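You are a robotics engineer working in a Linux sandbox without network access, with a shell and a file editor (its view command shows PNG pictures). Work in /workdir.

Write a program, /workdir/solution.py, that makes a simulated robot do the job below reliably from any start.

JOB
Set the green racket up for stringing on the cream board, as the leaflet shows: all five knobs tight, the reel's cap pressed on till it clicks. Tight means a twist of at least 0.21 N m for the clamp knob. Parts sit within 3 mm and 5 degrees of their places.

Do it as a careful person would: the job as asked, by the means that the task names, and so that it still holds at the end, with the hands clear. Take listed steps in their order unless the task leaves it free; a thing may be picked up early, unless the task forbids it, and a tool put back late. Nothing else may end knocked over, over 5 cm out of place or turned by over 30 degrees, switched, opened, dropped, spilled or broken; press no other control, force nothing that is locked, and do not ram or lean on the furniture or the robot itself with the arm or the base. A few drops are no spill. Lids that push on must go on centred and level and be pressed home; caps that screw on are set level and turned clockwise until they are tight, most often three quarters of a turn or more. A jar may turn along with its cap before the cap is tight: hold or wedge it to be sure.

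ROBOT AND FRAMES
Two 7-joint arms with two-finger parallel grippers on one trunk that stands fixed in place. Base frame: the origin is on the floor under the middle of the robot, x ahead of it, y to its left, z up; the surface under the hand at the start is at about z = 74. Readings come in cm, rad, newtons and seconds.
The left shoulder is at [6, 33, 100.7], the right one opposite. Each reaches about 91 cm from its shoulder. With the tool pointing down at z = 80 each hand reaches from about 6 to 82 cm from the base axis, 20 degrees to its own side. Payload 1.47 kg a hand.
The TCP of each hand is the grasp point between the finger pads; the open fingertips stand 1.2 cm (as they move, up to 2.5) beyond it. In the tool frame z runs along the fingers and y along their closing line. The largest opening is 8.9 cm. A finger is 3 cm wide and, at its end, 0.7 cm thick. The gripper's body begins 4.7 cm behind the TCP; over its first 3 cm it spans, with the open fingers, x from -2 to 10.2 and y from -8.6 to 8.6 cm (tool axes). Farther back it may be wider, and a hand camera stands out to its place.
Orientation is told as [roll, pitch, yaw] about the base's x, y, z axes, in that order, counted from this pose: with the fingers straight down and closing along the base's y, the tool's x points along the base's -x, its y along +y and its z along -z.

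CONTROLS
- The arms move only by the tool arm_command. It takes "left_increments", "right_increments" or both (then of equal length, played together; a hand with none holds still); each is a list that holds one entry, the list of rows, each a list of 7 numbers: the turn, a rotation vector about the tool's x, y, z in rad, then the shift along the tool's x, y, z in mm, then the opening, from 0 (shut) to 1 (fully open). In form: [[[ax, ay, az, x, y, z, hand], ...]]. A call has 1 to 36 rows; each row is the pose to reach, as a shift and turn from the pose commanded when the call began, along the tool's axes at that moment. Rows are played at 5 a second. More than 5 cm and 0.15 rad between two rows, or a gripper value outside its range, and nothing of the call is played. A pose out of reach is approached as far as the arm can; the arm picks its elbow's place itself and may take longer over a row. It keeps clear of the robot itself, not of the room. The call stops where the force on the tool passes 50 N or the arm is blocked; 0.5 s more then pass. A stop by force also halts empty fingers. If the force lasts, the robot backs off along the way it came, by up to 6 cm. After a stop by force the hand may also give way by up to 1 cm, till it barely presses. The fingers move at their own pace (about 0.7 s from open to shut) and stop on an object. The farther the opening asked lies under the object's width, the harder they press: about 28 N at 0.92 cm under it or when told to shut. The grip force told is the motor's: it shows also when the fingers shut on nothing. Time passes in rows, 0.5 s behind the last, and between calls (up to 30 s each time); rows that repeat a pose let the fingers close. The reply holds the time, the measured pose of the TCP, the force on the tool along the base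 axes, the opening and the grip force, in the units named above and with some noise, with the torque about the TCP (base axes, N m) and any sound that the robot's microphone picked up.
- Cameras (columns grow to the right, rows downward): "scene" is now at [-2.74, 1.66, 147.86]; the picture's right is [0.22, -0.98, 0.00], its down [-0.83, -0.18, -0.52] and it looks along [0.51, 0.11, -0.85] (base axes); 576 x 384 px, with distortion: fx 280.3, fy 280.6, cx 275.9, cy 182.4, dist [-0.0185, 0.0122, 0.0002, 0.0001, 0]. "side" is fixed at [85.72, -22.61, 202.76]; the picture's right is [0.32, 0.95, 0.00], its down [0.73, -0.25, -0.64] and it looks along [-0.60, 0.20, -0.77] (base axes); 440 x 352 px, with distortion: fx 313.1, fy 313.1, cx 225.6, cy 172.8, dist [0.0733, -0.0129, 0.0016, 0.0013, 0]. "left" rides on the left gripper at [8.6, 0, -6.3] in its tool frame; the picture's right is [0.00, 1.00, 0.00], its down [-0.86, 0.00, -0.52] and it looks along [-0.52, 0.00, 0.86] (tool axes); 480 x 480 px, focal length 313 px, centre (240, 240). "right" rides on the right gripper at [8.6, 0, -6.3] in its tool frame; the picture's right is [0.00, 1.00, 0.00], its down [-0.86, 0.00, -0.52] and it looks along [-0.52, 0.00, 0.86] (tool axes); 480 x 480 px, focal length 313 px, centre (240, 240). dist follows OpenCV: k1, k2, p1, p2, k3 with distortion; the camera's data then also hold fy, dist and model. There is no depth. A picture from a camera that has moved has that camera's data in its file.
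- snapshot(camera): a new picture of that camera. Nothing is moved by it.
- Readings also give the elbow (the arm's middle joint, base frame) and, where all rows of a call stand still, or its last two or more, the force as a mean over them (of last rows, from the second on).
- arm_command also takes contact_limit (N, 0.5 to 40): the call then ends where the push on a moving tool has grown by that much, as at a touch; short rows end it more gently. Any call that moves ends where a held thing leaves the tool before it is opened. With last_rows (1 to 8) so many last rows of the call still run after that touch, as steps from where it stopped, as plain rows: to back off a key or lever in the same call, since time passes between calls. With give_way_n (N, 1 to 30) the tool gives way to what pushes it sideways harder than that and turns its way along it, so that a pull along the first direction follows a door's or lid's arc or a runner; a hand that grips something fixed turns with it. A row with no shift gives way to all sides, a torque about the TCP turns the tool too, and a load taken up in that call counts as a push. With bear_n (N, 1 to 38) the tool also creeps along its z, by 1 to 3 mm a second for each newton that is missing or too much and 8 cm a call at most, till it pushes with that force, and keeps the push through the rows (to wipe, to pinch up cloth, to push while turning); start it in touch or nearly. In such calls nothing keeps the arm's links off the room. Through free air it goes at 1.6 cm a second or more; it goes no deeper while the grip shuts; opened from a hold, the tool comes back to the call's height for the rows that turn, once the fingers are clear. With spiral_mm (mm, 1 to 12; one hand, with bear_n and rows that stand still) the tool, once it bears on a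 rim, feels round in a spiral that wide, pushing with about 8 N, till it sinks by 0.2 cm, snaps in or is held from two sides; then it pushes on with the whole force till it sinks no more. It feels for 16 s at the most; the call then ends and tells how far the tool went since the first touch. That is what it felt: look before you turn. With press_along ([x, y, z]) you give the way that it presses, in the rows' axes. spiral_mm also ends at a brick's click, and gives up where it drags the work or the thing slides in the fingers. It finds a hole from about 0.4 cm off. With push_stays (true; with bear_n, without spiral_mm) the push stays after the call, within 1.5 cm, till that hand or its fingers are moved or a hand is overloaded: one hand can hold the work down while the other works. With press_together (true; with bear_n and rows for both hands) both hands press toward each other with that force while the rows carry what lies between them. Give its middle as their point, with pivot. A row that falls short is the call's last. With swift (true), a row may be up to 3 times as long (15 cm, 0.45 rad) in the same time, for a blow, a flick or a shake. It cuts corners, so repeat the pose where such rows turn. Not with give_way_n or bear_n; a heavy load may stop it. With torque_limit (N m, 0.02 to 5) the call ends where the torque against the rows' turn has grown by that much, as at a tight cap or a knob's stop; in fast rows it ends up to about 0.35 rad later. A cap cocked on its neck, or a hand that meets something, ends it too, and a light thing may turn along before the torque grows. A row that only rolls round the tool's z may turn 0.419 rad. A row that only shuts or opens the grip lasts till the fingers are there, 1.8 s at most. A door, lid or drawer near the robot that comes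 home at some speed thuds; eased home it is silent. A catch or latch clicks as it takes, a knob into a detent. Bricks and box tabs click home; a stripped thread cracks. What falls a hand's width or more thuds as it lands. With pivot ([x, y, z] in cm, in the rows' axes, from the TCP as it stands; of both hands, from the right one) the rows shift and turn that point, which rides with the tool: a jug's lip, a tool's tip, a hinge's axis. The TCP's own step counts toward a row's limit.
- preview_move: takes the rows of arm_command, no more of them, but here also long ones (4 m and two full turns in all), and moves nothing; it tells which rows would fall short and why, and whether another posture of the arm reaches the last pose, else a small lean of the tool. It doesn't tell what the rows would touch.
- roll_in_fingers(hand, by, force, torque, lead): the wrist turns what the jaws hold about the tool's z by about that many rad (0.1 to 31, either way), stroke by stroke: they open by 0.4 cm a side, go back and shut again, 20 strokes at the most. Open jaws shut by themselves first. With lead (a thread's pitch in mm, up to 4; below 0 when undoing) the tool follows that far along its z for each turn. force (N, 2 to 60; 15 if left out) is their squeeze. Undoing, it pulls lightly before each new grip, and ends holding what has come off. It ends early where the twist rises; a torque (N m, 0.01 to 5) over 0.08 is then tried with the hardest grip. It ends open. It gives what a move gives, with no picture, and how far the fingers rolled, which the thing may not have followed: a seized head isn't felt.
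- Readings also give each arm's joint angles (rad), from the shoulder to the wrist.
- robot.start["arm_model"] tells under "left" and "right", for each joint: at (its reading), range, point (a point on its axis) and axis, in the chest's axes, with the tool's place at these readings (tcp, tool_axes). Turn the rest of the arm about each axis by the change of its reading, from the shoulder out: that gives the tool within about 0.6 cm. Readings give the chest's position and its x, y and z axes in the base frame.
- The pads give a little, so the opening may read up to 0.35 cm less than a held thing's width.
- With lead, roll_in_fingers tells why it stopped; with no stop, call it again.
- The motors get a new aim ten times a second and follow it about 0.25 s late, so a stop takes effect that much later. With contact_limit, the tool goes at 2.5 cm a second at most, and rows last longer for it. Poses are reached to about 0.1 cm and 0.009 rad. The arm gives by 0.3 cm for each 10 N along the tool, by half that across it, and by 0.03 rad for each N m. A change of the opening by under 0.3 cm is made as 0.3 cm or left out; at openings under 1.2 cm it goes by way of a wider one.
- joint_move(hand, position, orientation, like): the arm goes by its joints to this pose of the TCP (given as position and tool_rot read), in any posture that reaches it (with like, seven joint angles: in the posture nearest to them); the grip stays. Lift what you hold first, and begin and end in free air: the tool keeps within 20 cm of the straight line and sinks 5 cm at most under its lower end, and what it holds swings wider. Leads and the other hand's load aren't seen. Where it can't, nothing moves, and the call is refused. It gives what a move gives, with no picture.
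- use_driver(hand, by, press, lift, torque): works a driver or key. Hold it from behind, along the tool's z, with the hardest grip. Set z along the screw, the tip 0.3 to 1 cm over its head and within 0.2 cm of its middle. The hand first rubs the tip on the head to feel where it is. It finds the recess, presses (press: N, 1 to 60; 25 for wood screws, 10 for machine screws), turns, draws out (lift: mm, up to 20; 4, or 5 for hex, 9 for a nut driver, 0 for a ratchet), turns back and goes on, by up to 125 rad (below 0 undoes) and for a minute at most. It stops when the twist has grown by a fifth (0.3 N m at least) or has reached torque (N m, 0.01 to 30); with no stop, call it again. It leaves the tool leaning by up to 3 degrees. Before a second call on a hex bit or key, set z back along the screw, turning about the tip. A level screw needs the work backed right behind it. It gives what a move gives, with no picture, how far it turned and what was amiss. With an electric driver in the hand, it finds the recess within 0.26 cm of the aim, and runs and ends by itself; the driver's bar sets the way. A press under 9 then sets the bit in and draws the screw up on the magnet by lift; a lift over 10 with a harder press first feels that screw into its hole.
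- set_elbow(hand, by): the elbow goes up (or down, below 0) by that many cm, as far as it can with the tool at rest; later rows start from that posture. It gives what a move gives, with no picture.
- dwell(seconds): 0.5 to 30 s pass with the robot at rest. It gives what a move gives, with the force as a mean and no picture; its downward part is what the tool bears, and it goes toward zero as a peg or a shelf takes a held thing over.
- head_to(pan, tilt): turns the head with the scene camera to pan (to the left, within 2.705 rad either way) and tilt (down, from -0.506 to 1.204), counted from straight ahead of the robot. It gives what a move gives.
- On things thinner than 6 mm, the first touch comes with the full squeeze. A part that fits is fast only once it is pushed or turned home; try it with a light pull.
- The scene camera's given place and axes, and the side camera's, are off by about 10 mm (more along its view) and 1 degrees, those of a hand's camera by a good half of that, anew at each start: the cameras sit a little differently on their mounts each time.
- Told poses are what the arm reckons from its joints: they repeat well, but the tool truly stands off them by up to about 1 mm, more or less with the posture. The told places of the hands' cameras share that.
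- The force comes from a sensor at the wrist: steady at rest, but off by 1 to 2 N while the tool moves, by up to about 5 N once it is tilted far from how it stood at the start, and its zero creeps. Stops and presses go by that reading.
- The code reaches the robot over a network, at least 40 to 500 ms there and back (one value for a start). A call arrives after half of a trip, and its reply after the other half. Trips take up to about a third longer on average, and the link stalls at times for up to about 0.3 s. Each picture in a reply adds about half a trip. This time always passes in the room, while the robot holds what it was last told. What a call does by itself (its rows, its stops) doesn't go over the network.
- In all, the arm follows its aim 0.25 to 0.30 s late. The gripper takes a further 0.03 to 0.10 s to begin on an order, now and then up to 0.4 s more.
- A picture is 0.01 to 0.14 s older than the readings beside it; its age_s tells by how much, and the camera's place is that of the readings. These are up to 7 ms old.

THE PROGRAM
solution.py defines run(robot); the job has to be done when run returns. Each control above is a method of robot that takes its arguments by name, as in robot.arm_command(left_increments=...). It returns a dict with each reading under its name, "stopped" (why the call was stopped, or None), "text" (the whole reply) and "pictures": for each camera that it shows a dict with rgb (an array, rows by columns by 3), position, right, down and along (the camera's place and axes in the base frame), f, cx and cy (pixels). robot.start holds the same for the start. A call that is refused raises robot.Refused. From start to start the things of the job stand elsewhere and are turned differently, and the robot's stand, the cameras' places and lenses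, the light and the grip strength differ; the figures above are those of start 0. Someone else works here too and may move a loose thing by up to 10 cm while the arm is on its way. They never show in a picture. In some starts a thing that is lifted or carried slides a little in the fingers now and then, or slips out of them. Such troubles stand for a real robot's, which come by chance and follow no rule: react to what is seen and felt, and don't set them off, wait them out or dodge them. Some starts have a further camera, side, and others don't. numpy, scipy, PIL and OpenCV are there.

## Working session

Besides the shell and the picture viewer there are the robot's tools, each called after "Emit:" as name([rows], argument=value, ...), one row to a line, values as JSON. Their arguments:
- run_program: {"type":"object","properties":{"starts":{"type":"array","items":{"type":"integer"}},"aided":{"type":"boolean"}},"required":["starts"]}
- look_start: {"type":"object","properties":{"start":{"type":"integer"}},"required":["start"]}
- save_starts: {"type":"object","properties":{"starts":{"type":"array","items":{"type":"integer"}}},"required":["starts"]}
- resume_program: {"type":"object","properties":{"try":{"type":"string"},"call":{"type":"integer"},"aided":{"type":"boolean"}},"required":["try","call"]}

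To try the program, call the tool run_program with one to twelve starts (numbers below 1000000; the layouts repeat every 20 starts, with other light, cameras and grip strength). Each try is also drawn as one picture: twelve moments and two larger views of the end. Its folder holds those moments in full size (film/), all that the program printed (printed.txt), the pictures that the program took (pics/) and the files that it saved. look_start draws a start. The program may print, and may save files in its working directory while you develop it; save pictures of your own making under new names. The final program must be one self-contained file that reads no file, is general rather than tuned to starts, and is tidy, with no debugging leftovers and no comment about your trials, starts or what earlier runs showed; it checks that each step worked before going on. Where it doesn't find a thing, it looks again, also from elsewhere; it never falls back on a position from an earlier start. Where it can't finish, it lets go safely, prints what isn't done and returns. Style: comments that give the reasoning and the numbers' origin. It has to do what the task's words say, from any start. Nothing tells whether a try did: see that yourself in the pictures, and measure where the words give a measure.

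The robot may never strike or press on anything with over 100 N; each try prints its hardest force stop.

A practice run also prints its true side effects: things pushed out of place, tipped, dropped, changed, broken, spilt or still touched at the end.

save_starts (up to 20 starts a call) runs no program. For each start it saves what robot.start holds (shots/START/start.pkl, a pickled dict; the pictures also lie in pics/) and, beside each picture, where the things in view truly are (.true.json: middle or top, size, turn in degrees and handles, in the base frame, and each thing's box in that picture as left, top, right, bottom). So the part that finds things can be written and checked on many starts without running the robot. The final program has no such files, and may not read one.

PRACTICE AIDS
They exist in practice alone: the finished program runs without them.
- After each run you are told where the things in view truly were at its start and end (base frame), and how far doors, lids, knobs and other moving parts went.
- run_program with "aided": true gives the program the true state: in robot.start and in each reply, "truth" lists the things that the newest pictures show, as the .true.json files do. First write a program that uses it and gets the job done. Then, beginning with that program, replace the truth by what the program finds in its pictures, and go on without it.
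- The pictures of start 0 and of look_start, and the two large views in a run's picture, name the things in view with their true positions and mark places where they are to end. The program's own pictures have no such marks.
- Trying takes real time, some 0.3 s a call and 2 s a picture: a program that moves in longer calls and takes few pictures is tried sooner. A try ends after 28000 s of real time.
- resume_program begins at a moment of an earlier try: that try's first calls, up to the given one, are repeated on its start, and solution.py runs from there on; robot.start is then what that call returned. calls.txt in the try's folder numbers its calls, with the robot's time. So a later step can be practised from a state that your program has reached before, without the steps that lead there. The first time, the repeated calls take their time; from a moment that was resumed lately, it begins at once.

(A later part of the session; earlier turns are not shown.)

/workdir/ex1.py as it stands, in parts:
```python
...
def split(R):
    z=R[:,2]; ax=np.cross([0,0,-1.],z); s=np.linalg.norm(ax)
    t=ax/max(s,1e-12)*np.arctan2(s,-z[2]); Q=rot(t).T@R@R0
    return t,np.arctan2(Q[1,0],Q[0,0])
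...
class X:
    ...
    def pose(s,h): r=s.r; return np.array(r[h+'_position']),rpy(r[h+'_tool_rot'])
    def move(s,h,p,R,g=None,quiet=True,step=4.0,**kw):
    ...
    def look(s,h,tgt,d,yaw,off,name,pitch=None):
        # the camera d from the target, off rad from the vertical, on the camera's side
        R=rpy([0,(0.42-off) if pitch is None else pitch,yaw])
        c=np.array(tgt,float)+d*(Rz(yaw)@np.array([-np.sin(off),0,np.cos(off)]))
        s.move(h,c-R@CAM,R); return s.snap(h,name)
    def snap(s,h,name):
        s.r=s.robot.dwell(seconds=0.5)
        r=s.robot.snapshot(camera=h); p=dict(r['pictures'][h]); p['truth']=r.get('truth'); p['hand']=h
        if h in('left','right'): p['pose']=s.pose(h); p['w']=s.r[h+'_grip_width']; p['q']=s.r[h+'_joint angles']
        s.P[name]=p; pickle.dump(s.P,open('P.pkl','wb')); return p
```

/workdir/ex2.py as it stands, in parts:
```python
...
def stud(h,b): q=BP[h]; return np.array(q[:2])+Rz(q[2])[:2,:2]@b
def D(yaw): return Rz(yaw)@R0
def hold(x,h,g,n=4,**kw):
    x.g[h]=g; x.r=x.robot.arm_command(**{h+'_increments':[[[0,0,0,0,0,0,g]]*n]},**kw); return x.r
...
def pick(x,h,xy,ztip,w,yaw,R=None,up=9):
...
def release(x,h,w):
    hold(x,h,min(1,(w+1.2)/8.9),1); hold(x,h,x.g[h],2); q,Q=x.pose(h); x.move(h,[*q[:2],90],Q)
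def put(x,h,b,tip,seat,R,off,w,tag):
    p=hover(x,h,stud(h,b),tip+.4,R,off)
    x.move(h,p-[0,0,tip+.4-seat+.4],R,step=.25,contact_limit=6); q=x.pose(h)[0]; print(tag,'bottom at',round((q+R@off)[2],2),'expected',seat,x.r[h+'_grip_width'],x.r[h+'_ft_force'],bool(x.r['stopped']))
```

View /workdir/v/a.png

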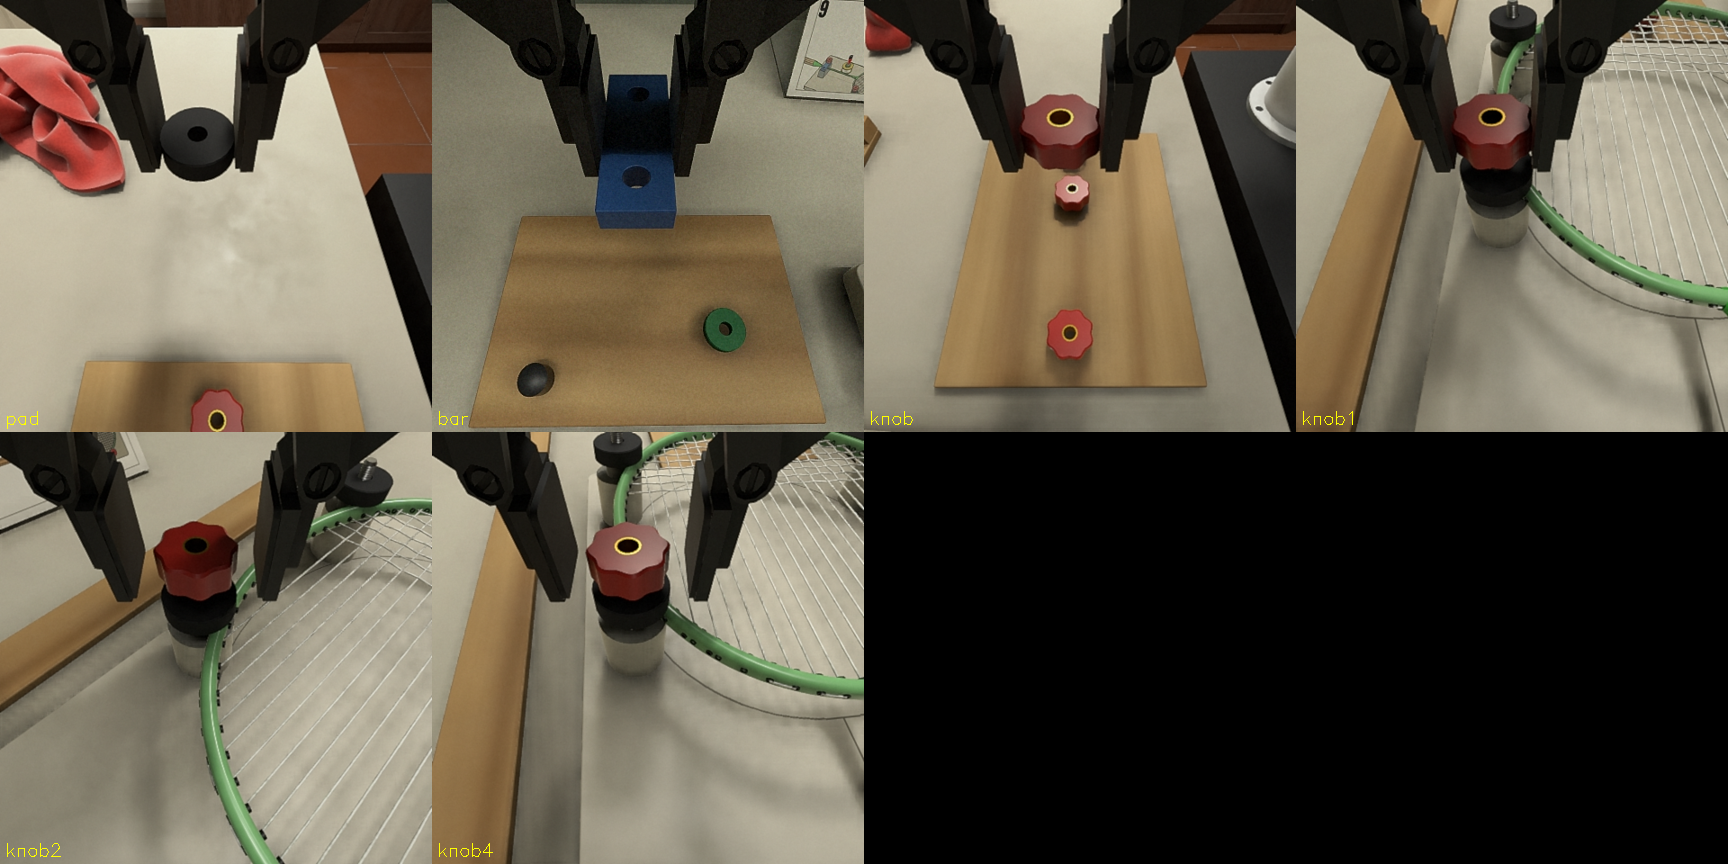

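Emit:
resume_program(try="009_start0", call=377, aided=true)

```text
start 0: the program ran to its end; ended at 778 s after 38 calls; force stops 0; side effects: none; picture: runs/010_start0/film.png
truly, at the start (base frame, cm): stringing board middle [37.3, 22.1, 78.3], turned -93.0 degrees; part-strung racket middle [56.5, 3.4, 77.1], turned -90.0 degrees; frame post middle [38.3, -9.1, 77.1], turned -90.0 degrees; clamp pad middle [23.8, -8.8, 75.3], turned -117.0 degrees; frame post middle [39.3, -14.8, 77.1], turned 134.0 degrees; clamp pad middle [26.7, -14.9, 75.3], turned -90.0 degrees; frame post middle [38.3, -20.7, 77.1], turned -90.0 degrees; clamp pad middle [24.3, -21.6, 75.3], turned 81.0 degrees; frame post middle [40.4, -32.7, 75.6], turned 171.0 degrees; clamp pad middle [33.4, -36.9, 74.5], turned -144.0 degrees; shaft saddle middle [56.3, 55.9, 77.0], turned -47.0 degrees; shaft bar middle [52.5, 63.0, 75.4], turned -90.0 degrees; string reel middle [29.7, 63.2, 75.5], turned 18.0 degrees; brake ring middle [47.4, 57.2, 75.2], turned -101.0 degrees; clamp knob middle [32.5, -9.1, 75.7], turned 90.0 degrees; clamp knob middle [32.5, -14.9, 75.7], turned 90.0 degrees
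truly, at the end (base frame, cm): stringing board middle [37.3, 22.1, 78.3], turned -93.0 degrees; part-strung racket middle [37.9, 32.1, 80.1], turned -93.0 degrees; frame post middle [47.5, 17.2, 78.4], turned -90.0 degrees; clamp pad middle [26.7, 18.2, 81.2], turned -114.0 degrees; frame post middle [26.7, 18.3, 78.4], turned 137.0 degrees; frame post middle [46.8, 3.6, 78.4], turned -90.0 degrees; clamp pad middle [46.8, 3.6, 81.2], turned 81.0 degrees; frame post middle [26.0, 4.6, 78.4], turned 160.0 degrees; clamp pad middle [26.0, 4.6, 81.2], turned -143.0 degrees; shaft saddle middle [38.4, 43.1, 78.3], turned 88.0 degrees; shaft bar middle [38.3, 43.1, 81.1], turned -93.0 degrees; string reel middle [29.7, 63.2, 75.5], turned 18.0 degrees; brake ring middle [47.4, 57.2, 75.2], turned -101.0 degrees; clamp knob middle [32.5, -9.1, 75.7], turned 90.0 degrees; clamp knob middle [47.5, 17.2, 82.6], turned 70.0 degrees; clamp knob middle [26.6, 13.6, 81.6], turned 65.0 degrees
0.005, -0.026, -1.52] F [2.2, 1.0, 0.6] T [0.13, 0.2, -0.13] w 2.92 27.9  
tq r [47.46, 17.25, 84.29] [-0.004, -0.026, -1.541] F [1.2, 1.4, 0.7] T [0.06, 0.1, -0.41] w 2.92 27.8 row 2 (right hand): the torque grew by the amount asked; the commanded pose is  
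['right_torque: [0.06, 0.1, -0.41]', 'stopped in row 2 (right hand): the torque grew by the amount asked; the commanded pose is now the measured one']
tq r [47.46, 17.25, 84.29] [-0.004, -0.026, -1.532] F [1.3, 1.0, 0.7] T [-0.1, 0.35, -0.09] w 2.92 27.6  
[26.6 18.2 90. ] r [27.16, 14.21, 90.01] [0.002, 0.003, -0.342] F [0.5, 0.2, 0.6] T [-0.05, 0.08, 0.0] w 3.15 28.2  
[26.6  18.2  86.41] r [27.09, 14.42, 89.78] [0.002, 0.003, -0.335] F [-0.1, -0.3, 0.4] T [0.02, 0.0, 0.01] w 3.15 27.8  
[26.6  18.2  85.91] r [27.08, 14.42, 89.78] [0.002, 0.003, -0.333] F [-0.1, -0.4, 0.3] T [0.03, 0.0, 0.01] w 3.15 27.6  
[26.6  18.2  85.91] r [27.08, 14.42, 89.78] [0.002, 0.003, -0.333] F [0.0, -0.2, 0.3] T [0.0, 0.01, 0.01] w 3.15 27.5  
[26.6  18.2  85.91] r [27.08, 14.42, 89.78] [0.002, 0.003, -0.333] F [-0.1, -0.2, 0.4] T [0.0, 0.0, 0.01] w 3.15 28.1  
[26.6  18.2  85.91] r [27.08, 14.42, 89.78] [0.002, 0.003, -0.333] F [0.0, -0.2, 0.3] T [0.0, 0.01, 0.01] w 3.15 27.9  
[26.6  18.2  85.91] r [27.08, 14.42, 89.78] [0.002, 0.003, -0.333] F [0.0, -0.2, 0.3] T [0.0, 0.02, 0.01] w 3.15 27.8  
knob bottom at 82.56 expected 81.7 3.15 [-0.8, 0.1, 3.0] True
tq r [26.68, 17.46, 85.49] [-0.001, 0.0, -1.619] F [-0.4, -0.8, 3.4] T [0.03, 0.09, 0.01] w 3.15 28.0  
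750.9
tq r [26.68, 17.47, 85.5] [0.002, 0.0, -3.021] F [-1.3, -0.5, 5.3] T [-0.01, 0.03, 0.03] w 3.15 27.4  
752.4
tq r [26.71, 17.51, 85.49] [-0.003, -0.004, 1.864] F [-0.3, 1.2, 4.1] T [0.03, 0.0, 0.0] w 3.15 28.0  
753.8
roll r [26.71, 17.51, 85.16] [-0.003, -0.004, -1.28] F [0.1, 0.1, 0.6] T [-0.04, 0.03, 0.01] w 0.0 22.9 ut on nothing 
['right_torque: [-0.04, 0.03, 0.01]', 'fingers rolled: 0.0', 'strokes: 0', 'stopped: the grip shut on nothing']
773.5
roll r [26.71, 17.51, 85.16] [-0.003, -0.004, -1.28] F [0.1, 0.2, 0.6] T [-0.05, 0.03, 0.01] w 0.0 22.6 e shut, and hold nothing 
['right_torque: [-0.05, 0.03, 0.01]', 'fingers rolled: 0.0', 'strokes: 0', 'stopped: the jaws are shut, and hold nothing']
775.6
roll r [26.71, 17.51, 85.16] [-0.003, -0.004, -1.28] F [0.1, 0.2, 0.7] T [-0.05, 0.02, 0.02] w 0.0 22.3 e shut, and hold nothing 
['right_torque: [-0.05, 0.02, 0.02]', 'fingers rolled: 0.0', 'strokes: 0', 'stopped: the jaws are shut, and hold nothing']
777.8
```

```bash
cd /workdir; head -8 runs/010_start0/printed.txt | cut -c1-420; grep -n "" runs/010_start0/calls.txt | sed -n '378,392p' | tr '\n' ';'
```

```text
['right_torque: [0.01, -0.01, 0.0]', 'fingers rolled: 13.998', 'strokes: 6']
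roll r [47.47, 17.19, 84.3] [-0.011, -0.026, -1.494] F [-0.1, 0.1, 0.4] T [-0.02, 0.0, 0.02] w 4.51 0.0 t the wrist rose to the torque asked for 
['right_torque: [-0.02, 0.0, 0.02]', 'fingers rolled: 2.635', 'strokes: 4', 'stopped: the twist at the wrist rose to the torque asked for']
roll r [47.46, 17.23, 84.29] [-0.005, -0.026, -1.518] F [0.2, 0.2, 0.4] T [-0.05, 0.06, 0.01] w 4.4 0.2 t the wrist rose to the torque asked for 
['right_torque: [-0.05, 0.06, 0.01]', 'fingers rolled: 0.017', 'strokes: 2', 'stopped: the twist at the wrist rose to the torque asked for']
shut r [47.46, 17.23, 84.3] [-0.005, -0.026, -1.52] F [2.2, 1.0, 0.6] T [0.13, 0.2, -0.13] w 2.92 27.9  
tq r [47.46, 17.25, 84.29] [-0.004, -0.026, -1.541] F [1.2, 1.4, 0.7] T [0.06, 0.1, -0.41] w 2.92 27.8 row 2 (right hand): the torque grew by the amount asked; the commanded pose is  
['right_torque: [0.06, 0.1, -0.41]', 'stopped in row 2 (right hand): the torque grew by the amount asked; the commanded pose is now the measured one']
378:378 699.8 s roll_in_fingers;379:379 711.5 s roll_in_fingers;380:380 712.6 s dwell;381:381 712.7 s snapshot;382:382 713.8 s arm_command;383:383 715.1 s arm_command;384:384 716.1 s arm_command;385:385 717.2 s dwell;386:386 718.2 s arm_command;387:387 719.3 s arm_command;388:388 720.3 s arm_command;389:389 721.2 s arm_command;390:390 724.2 s arm_command;391:391 725.2 s arm_command;392:392 726.3 s arm_command;
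```

```bash
cd /workdir; cat ex1.py ex2.py > solution.py; cat >> solution.py <<'E'
def txt(r): print([l for l in r['text'].split('\n') if not any(s in l for s in('left_','_torque','position','tool_rot','ft_force','grip_','joint','elbow','chest','head pan','clock','mean force'))])
def run(robot):
    x=X(robot); h='right'; x.g[h]=0
    release(x,h,3.4); x.move(h,[35,-20,100],D(-H))
    h='left'
    off=pick(x,h,(29.74,63.17),74.8,5.8,H)+[0,0,.8]; x.snap(h,'reel'); R=D(H)
    put(x,h,(7.2,22.25),81.2,76.1,R,off,5.8,'reel'); release(x,h,5.8)
    off=pick(x,h,(47.37,57.22),74.95,2.8,H)+[0,0,.15]; x.snap(h,'ring')
    put(x,h,(7.2,22.25),81.2,79.1,R,off,2.8,'ring'); release(x,h,2.8)
    off=pick(x,h,(44.45,69.53),75.1,1.8,H)+[0,0,.3]; x.snap(h,'cap')
    put(x,h,(7.2,22.25),81.2,80,R,off,1.8,'cap'); z0=(R@off)[2]
    for f in (4,8,14,20,28,36):
        hold(x,h,0,8,bear_n=f); print(f,round(x.pose(h)[0][2]+z0,2),x.r['left_ft_force']); txt(x.r)
    x.snap(h,'cap2'); release(x,h,1.8)
    x.look(h,[*stud(h,(7.2,22.25)),81],15,H,.9,'cap3')
E
```

```text
(no output)
```

Emit:
resume_program(try="010_start0", call=385, aided=true)

```text
start 0: the program crashed; ended at 748 s after 25 calls; force stops 0; side effects: cradle reel is still touched; picture: runs/011_start0/film.png
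truly, at the start (base frame, cm): stringing board middle [37.3, 22.1, 78.3], turned -93.0 degrees; part-strung racket middle [56.5, 3.4, 77.1], turned -90.0 degrees; frame post middle [38.3, -9.1, 77.1], turned -90.0 degrees; clamp pad middle [23.8, -8.8, 75.3], turned -117.0 degrees; frame post middle [39.3, -14.8, 77.1], turned 134.0 degrees; clamp pad middle [26.7, -14.9, 75.3], turned -90.0 degrees; frame post middle [38.3, -20.7, 77.1], turned -90.0 degrees; clamp pad middle [24.3, -21.6, 75.3], turned 81.0 degrees; frame post middle [40.4, -32.7, 75.6], turned 171.0 degrees; clamp pad middle [33.4, -36.9, 74.5], turned -144.0 degrees; shaft saddle middle [56.3, 55.9, 77.0], turned -47.0 degrees; shaft bar middle [52.5, 63.0, 75.4], turned -90.0 degrees; string reel middle [29.7, 63.2, 75.5], turned 18.0 degrees; brake ring middle [47.4, 57.2, 75.2], turned -101.0 degrees; clamp knob middle [32.5, -9.1, 75.7], turned 90.0 degrees; clamp knob middle [32.5, -14.9, 75.7], turned 90.0 degrees
truly, at the end (base frame, cm): stringing board middle [37.3, 22.1, 78.3], turned -93.0 degrees; part-strung racket middle [37.9, 32.1, 80.1], turned -93.0 degrees; frame post middle [47.5, 17.2, 78.4], turned -90.0 degrees; clamp pad middle [26.7, 18.2, 81.2], turned -113.0 degrees; frame post middle [26.7, 18.3, 78.4], turned 137.0 degrees; clamp pad middle [47.4, 17.2, 81.2], turned -90.0 degrees; frame post middle [46.8, 3.6, 78.4], turned -90.0 degrees; clamp pad middle [46.8, 3.6, 81.2], turned 81.0 degrees; frame post middle [26.0, 4.6, 78.4], turned 160.0 degrees; clamp pad middle [26.0, 4.6, 81.2], turned -143.0 degrees; shaft saddle middle [38.4, 43.1, 78.3], turned 88.0 degrees; shaft bar middle [38.3, 43.1, 81.1], turned -93.0 degrees; string reel middle [35.8,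 49.9, 88.3], turned 17.0 degrees; brake ring middle [47.4, 57.2, 75.2], turned -101.0 degrees; clamp knob middle [32.5, -9.1, 75.7], turned 90.0 degrees; clamp knob middle [47.5, 17.2, 82.6], turned 70.0 degrees
[45.01 32.76 90.  ] l [35.58, 51.44, 90.07] [0.0, 0.002, 1.565] F [0.3, 0.0, -0.3] T [0.01, 0.08, -0.02] w 5.62 28.0  
[45.01 32.76 85.07] l [35.64, 51.25, 90.02] [0.0, 0.002, 1.567] F [0.1, 0.1, -0.5] T [0.0, 0.04, -0.01] w 5.62 27.5  
[45.01 32.76 84.57] l [35.68, 51.04, 90.01] [0.0, 0.002, 1.559] F [0.1, 0.1, -0.5] T [0.0, 0.04, -0.02] w 5.62 27.6  
[45.01 32.76 84.57] l [35.74, 50.79, 89.99] [-0.002, 0.01, 1.558] F [0.1, 0.2, -0.4] T [-0.02, 0.03, -0.02] w 5.62 27.8  
[45.01 32.76 84.57] l [35.76, 50.6, 89.99] [-0.002, 0.01, 1.558] F [0.2, 0.0, -0.6] T [0.01, 0.06, -0.01] w 5.62 28.1  
[45.01 32.76 84.57] l [35.8, 50.42, 89.97] [-0.002, 0.01, 1.55] F [0.3, 0.4, -0.5] T [-0.05, 0.07, -0.02] w 5.62 28.0  
[45.01 32.76 84.57] l [35.85, 50.2, 89.94] [-0.002, 0.01, 1.55] F [0.2, 0.1, -0.4] T [-0.01, 0.05, -0.02] w 5.62 27.9  
Traceback (most recent call last):
  File "solution.py", line 82, in run
    put(x,h,(7.2,22.25),81.2,76.1,R,off,5.8,'reel'); release(x,h,5.8)
    ~~~^^^^^^^^^^^^^^^^^^^^^^^^^^^^^^^^^^^^^^^^^^^^
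  File "solution.py", line 75, in put
    x.move(h,p-[0,0,tip+.4-seat+.4],R,step=.25,contact_limit=6); q=x.pose(h)[0]; print(tag,'bottom at',round((q+R@off)[2],2),'expected',seat,x.r[h+'_grip_width'],x.r[h+'_ft_force'],bool(x.r['stopped']))
    ~~~~~~^^^^^^^^^^^^^^^^^^^^^^^^^^^^^^^^^^^^^^^^^^^^^^^^^^^^^
  File "solution.py", line 29, in move
    r=s.r=s.robot.arm_command(**{h+'_increments':[rows]},**kw)
          ~~~~~~~~~~~~~~~~~~~^^^^^^^^^^^^^^^^^^^^^^^^^^^^^^^^^
Refused: row 1 steps farther than a row can; nothing moved
```

```bash
cd /workdir; for r in runs/0*; do echo $r $(stat -c %y $r/solution.py | cut -c12-19) $(stat -c %y $r/film.png | cut -c12-19) $(tail -1 $r/calls.txt); done; ls runs/011_start0/film runs/010_start0/film; head -3 runs/011_start0/printed.txt
```

```text
runs/002_start0 02:00:07 00:00:00 15 15.3 s snapshot
runs/003_start0 02:01:26 00:00:00 38 54.3 s snapshot
runs/004_start0 02:05:05 00:00:00 56 80.1 s preview_move
runs/005_start0 02:09:41 00:00:00 132 228.8 s snapshot
runs/006_start0 02:23:17 00:00:00 95 118.9 s snapshot
runs/007_start0 02:33:22 00:00:00 128 163.9 s snapshot
runs/008_start0 02:42:57 00:00:00 224 284.6 s snapshot
runs/009_start0 02:49:26 00:00:00 379 669.7 s snapshot
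runs/010_start0 03:11:03 00:00:00 415 777.8 s roll_in_fingers
runs/011_start0 03:34:21 00:00:00 409 747.5 s arm_command
runs/010_start0/film:
00_283s.png
01_299s.png
02_332s.png
03_350s.png
04_369s.png
05_410s.png
06_432s.png
07_544s.png
08_608s.png
09_669s.png
10_749s.png
11_778s.png

runs/011_start0/film:
00_609s.png
01_609s.png
02_669s.png
03_669s.png
04_669s.png
05_669s.png
06_711s.png
07_711s.png
08_711s.png
09_711s.png
10_748s.png
11_748s.png
[45.01 32.76 90.  ] l [35.58, 51.44, 90.07] [0.0, 0.002, 1.565] F [0.3, 0.0, -0.3] T [0.01, 0.08, -0.02] w 5.62 28.0  
[45.01 32.76 85.07] l [35.64, 51.25, 90.02] [0.0, 0.002, 1.567] F [0.1, 0.1, -0.5] T [0.0, 0.04, -0.01] w 5.62 27.5  
[45.01 32.76 84.57] l [35.68, 51.04, 90.01] [0.0, 0.002, 1.559] F [0.1, 0.1, -0.5] T [0.0, 0.04, -0.02] w 5.62 27.6  
```

View /workdir/runs/011_start0/film.png

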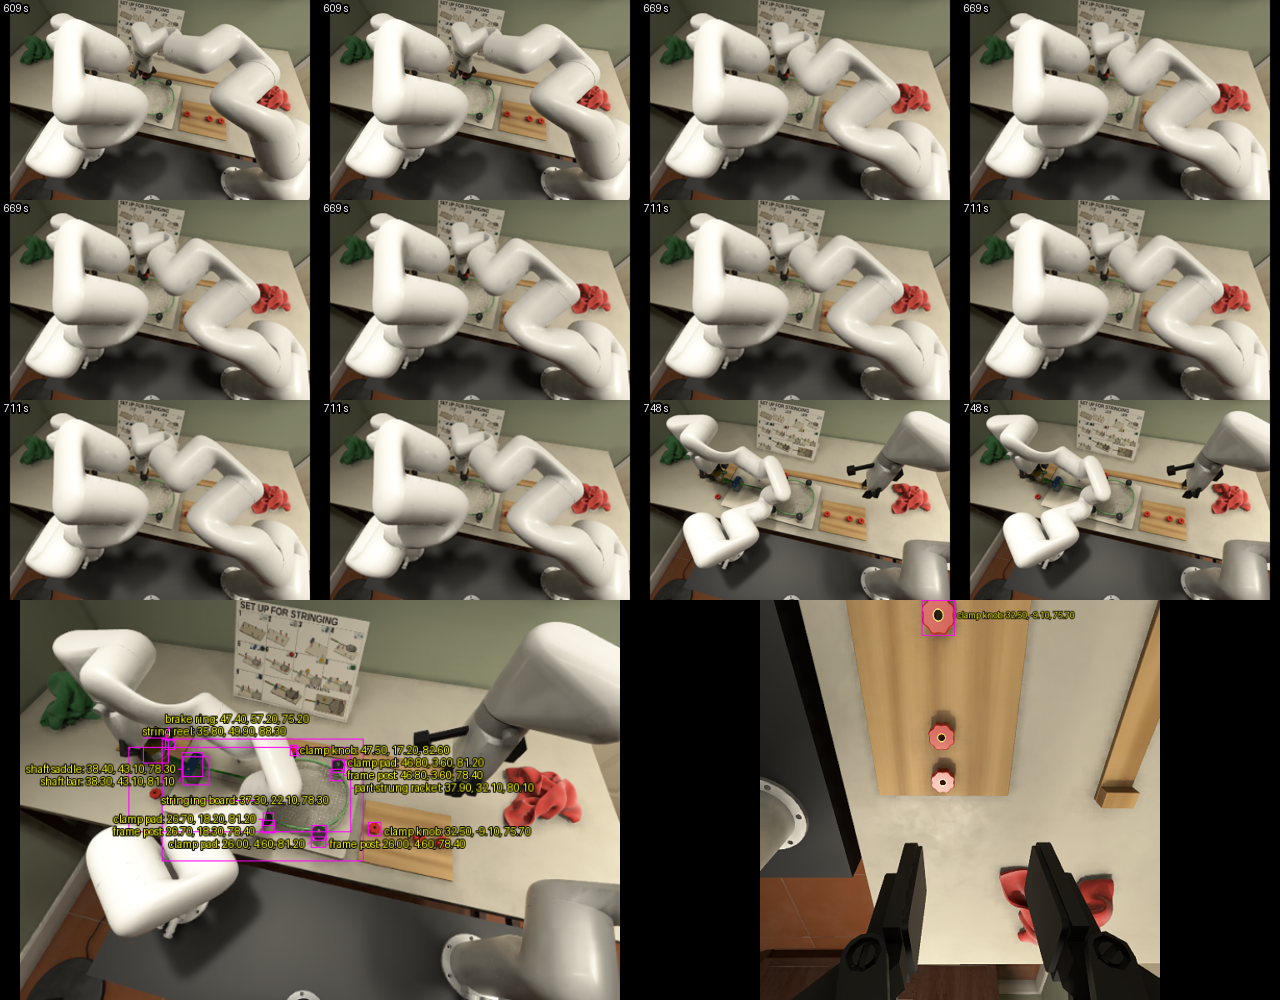

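```bash
cd /workdir && ls && ls runs && cat ex1.py ex2.py
```

```text
cal0.pkl
cal1.pkl
crop.py
ex0.py
ex1.py
ex2.py
g1.py
g2.py
g3.py
g4.py
g5.py
g6.py
g7.py
geo.py
mont.py
pics
runs
shots
solution.py
src
start0
tr.py
tr.txt
v
002_start0
003_start0
004_start0
005_start0
006_start0
007_start0
008_start0
009_start0
010_start0
011_start0
import numpy as np, os, pickle, sys
from scipy.spatial.transform import Rotation as Rot
R0=np.diag([-1.,1,-1])
def rot(v): return Rot.from_rotvec(np.asarray(v,float)).as_matrix()
def rv(R): return Rot.from_matrix(R).as_rotvec()
def rpy(a): return Rot.from_euler('xyz',a).as_matrix()@R0
def Rz(a): return rot([0,0,a])
def split(R):
    z=R[:,2]; ax=np.cross([0,0,-1.],z); s=np.linalg.norm(ax)
    t=ax/max(s,1e-12)*np.arctan2(s,-z[2]); Q=rot(t).T@R@R0
    return t,np.arctan2(Q[1,0],Q[0,0])
CAM=np.array([8.6,0,-6.3])
class X:
    def __init__(s,robot): s.robot=robot; s.r=robot.start; s.n=0; s.P={}; s.g={'left':1.,'right':1.}
    def pose(s,h): r=s.r; return np.array(r[h+'_position']),rpy(r[h+'_tool_rot'])
    def move(s,h,p,R,g=None,quiet=True,step=4.0,**kw):
        p=np.array(p,float); sg=1 if h=='left' else -1
        if g is not None: s.g[h]=g
        p0,Ra=s.pose(h); t0,y0=split(Ra); t1,y1=split(R)
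        az=np.arctan2(p[1]-33*sg,p[0]-6); az0=np.arctan2(p0[1]-33*sg,p0[0]-6)
        q7=s.r[h+'_joint angles'][6]
        dy=min((y1-y0+2*np.pi*k for k in(-1,0,1)),key=lambda d:abs(q7+sg*(d-(az-az0))) if abs(d)>0.5 else 0)
        n=int(max(np.linalg.norm(p-p0)/step,(abs(dy)+np.linalg.norm(t1-t0))/0.13))+1
        path=[(p0+(p-p0)*k/n,rot(t0+(t1-t0)*k/n)@Rz(y0+dy*k/n)@R0) for k in range(1,n+1)]
        m=-(-n//22) if abs(dy)>2.8 else -(-n//36); c=-(-n//m)
        for i in range(0,n,c):
            pa,Ra=s.pose(h)
            rows=[list(rv(Ra.T@Q))+list(Ra.T@(q-pa)*10)+[s.g[h]] for q,Q in path[i:i+c]]
            r=s.r=s.robot.arm_command(**{h+'_increments':[rows]},**kw)
            if r['stopped']: break
        q,Q=s.pose(h)
        if not quiet or (not kw and (r['stopped'] or np.linalg.norm(q-p)>0.5 or np.linalg.norm(rv(Q@R.T))>0.03)): s.say(h,np.round(p,2))
        return r
    def say(s,h,tag=''):
        r=s.r; print(tag,h[0],r[h+'_position'],r[h+'_tool_rot'],'F',r[h+'_ft_force'],'T',r[h+'_torque'],'w',r[h+'_grip_width'],r[h+'_grip_force'],(r["stopped"] or "")[11:90],[ (k,v) for k,v in r.items() if 'sound' in k or 'heard' in k] or '')
    def fine(s,h,p,R,tol=0.04,n=5):
        for i in range(n):
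            s.move(h,p,R); q,Q=s.pose(h)
            if np.linalg.norm((q-p)[:2])<tol and abs(q[2]-p[2])<0.1: break
    def look(s,h,tgt,d,yaw,off,name,pitch=None):
        # the camera d from the target, off rad from the vertical, on the camera's side
        R=rpy([0,(0.42-off) if pitch is None else pitch,yaw])
        c=np.array(tgt,float)+d*(Rz(yaw)@np.array([-np.sin(off),0,np.cos(off)]))
        s.move(h,c-R@CAM,R); return s.snap(h,name)
    def snap(s,h,name):
        s.r=s.robot.dwell(seconds=0.5)
        r=s.robot.snapshot(camera=h); p=dict(r['pictures'][h]); p['truth']=r.get('truth'); p['hand']=h
        if h in('left','right'): p['pose']=s.pose(h); p['w']=s.r[h+'_grip_width']; p['q']=s.r[h+'_joint angles']
        s.P[name]=p; pickle.dump(s.P,open('P.pkl','wb')); return p
H=np.pi/2
def ext(w): return 2.53-5.5+np.sqrt(5.5**2-(w/2-0.9)**2)
BP={'right':(36.6956,10.8811,-0.0493),'left':(36.73,10.89,-0.0491)}
def stud(h,b): q=BP[h]; return np.array(q[:2])+Rz(q[2])[:2,:2]@b
def D(yaw): return Rz(yaw)@R0
def hold(x,h,g,n=4,**kw):
    x.g[h]=g; x.r=x.robot.arm_command(**{h+'_increments':[[[0,0,0,0,0,0,g]]*n]},**kw); return x.r
def extra(x,tag=''):
    print('   ',tag,x.r['clock'],{k:v for k,v in x.r.items() if not any(s in k for s in('position','tool_rot','ft_force','_torque','grip_','joint','elbow','chest','head pan','text','truth','pictures','clock','stopped','mean force'))})
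def pick(x,h,xy,ztip,w,yaw,R=None,up=9):
    R=D(yaw) if R is None else R
    p=np.array([*xy,ztip])-R[:,2]*ext(w)
    x.move(h,[*x.pose(h)[0][:2],max(x.pose(h)[0][2],90)],x.pose(h)[1])
    x.move(h,[*(p-R[:,2]*6)[:2],90],R,g=min(1,(w+1.6)/8.9)); x.move(h,p-R[:,2]*5,R); x.fine(h,p-R[:,2]*1.0,R)
    x.move(h,p,R,step=.5,contact_limit=6); x.fine(h,p,R)
    hold(x,h,0,1); hold(x,h,x.g[h],3); q,Q=x.pose(h)
    x.move(h,[*q[:2],90],R); x.r=x.robot.dwell(seconds=.5)
    return Q.T@(np.array([*xy,ztip])-q)
def hover(x,h,xy,z,R,off):
    p=np.array([*xy,z])-R@off
    x.move(h,[*p[:2],90],R); x.move(h,p+[0,0,.5],R); x.fine(h,p,R); return p
def release(x,h,w):
    hold(x,h,min(1,(w+1.2)/8.9),1); hold(x,h,x.g[h],2); q,Q=x.pose(h); x.move(h,[*q[:2],90],Q)
def put(x,h,b,tip,seat,R,off,w,tag):
    p=hover(x,h,stud(h,b),tip+.4,R,off)
    x.move(h,p-[0,0,tip+.4-seat+.4],R,step=.25,contact_limit=6); q=x.pose(h)[0]; print(tag,'bottom at',round((q+R@off)[2],2),'expected',seat,x.r[h+'_grip_width'],x.r[h+'_ft_force'],bool(x.r['stopped']))
```

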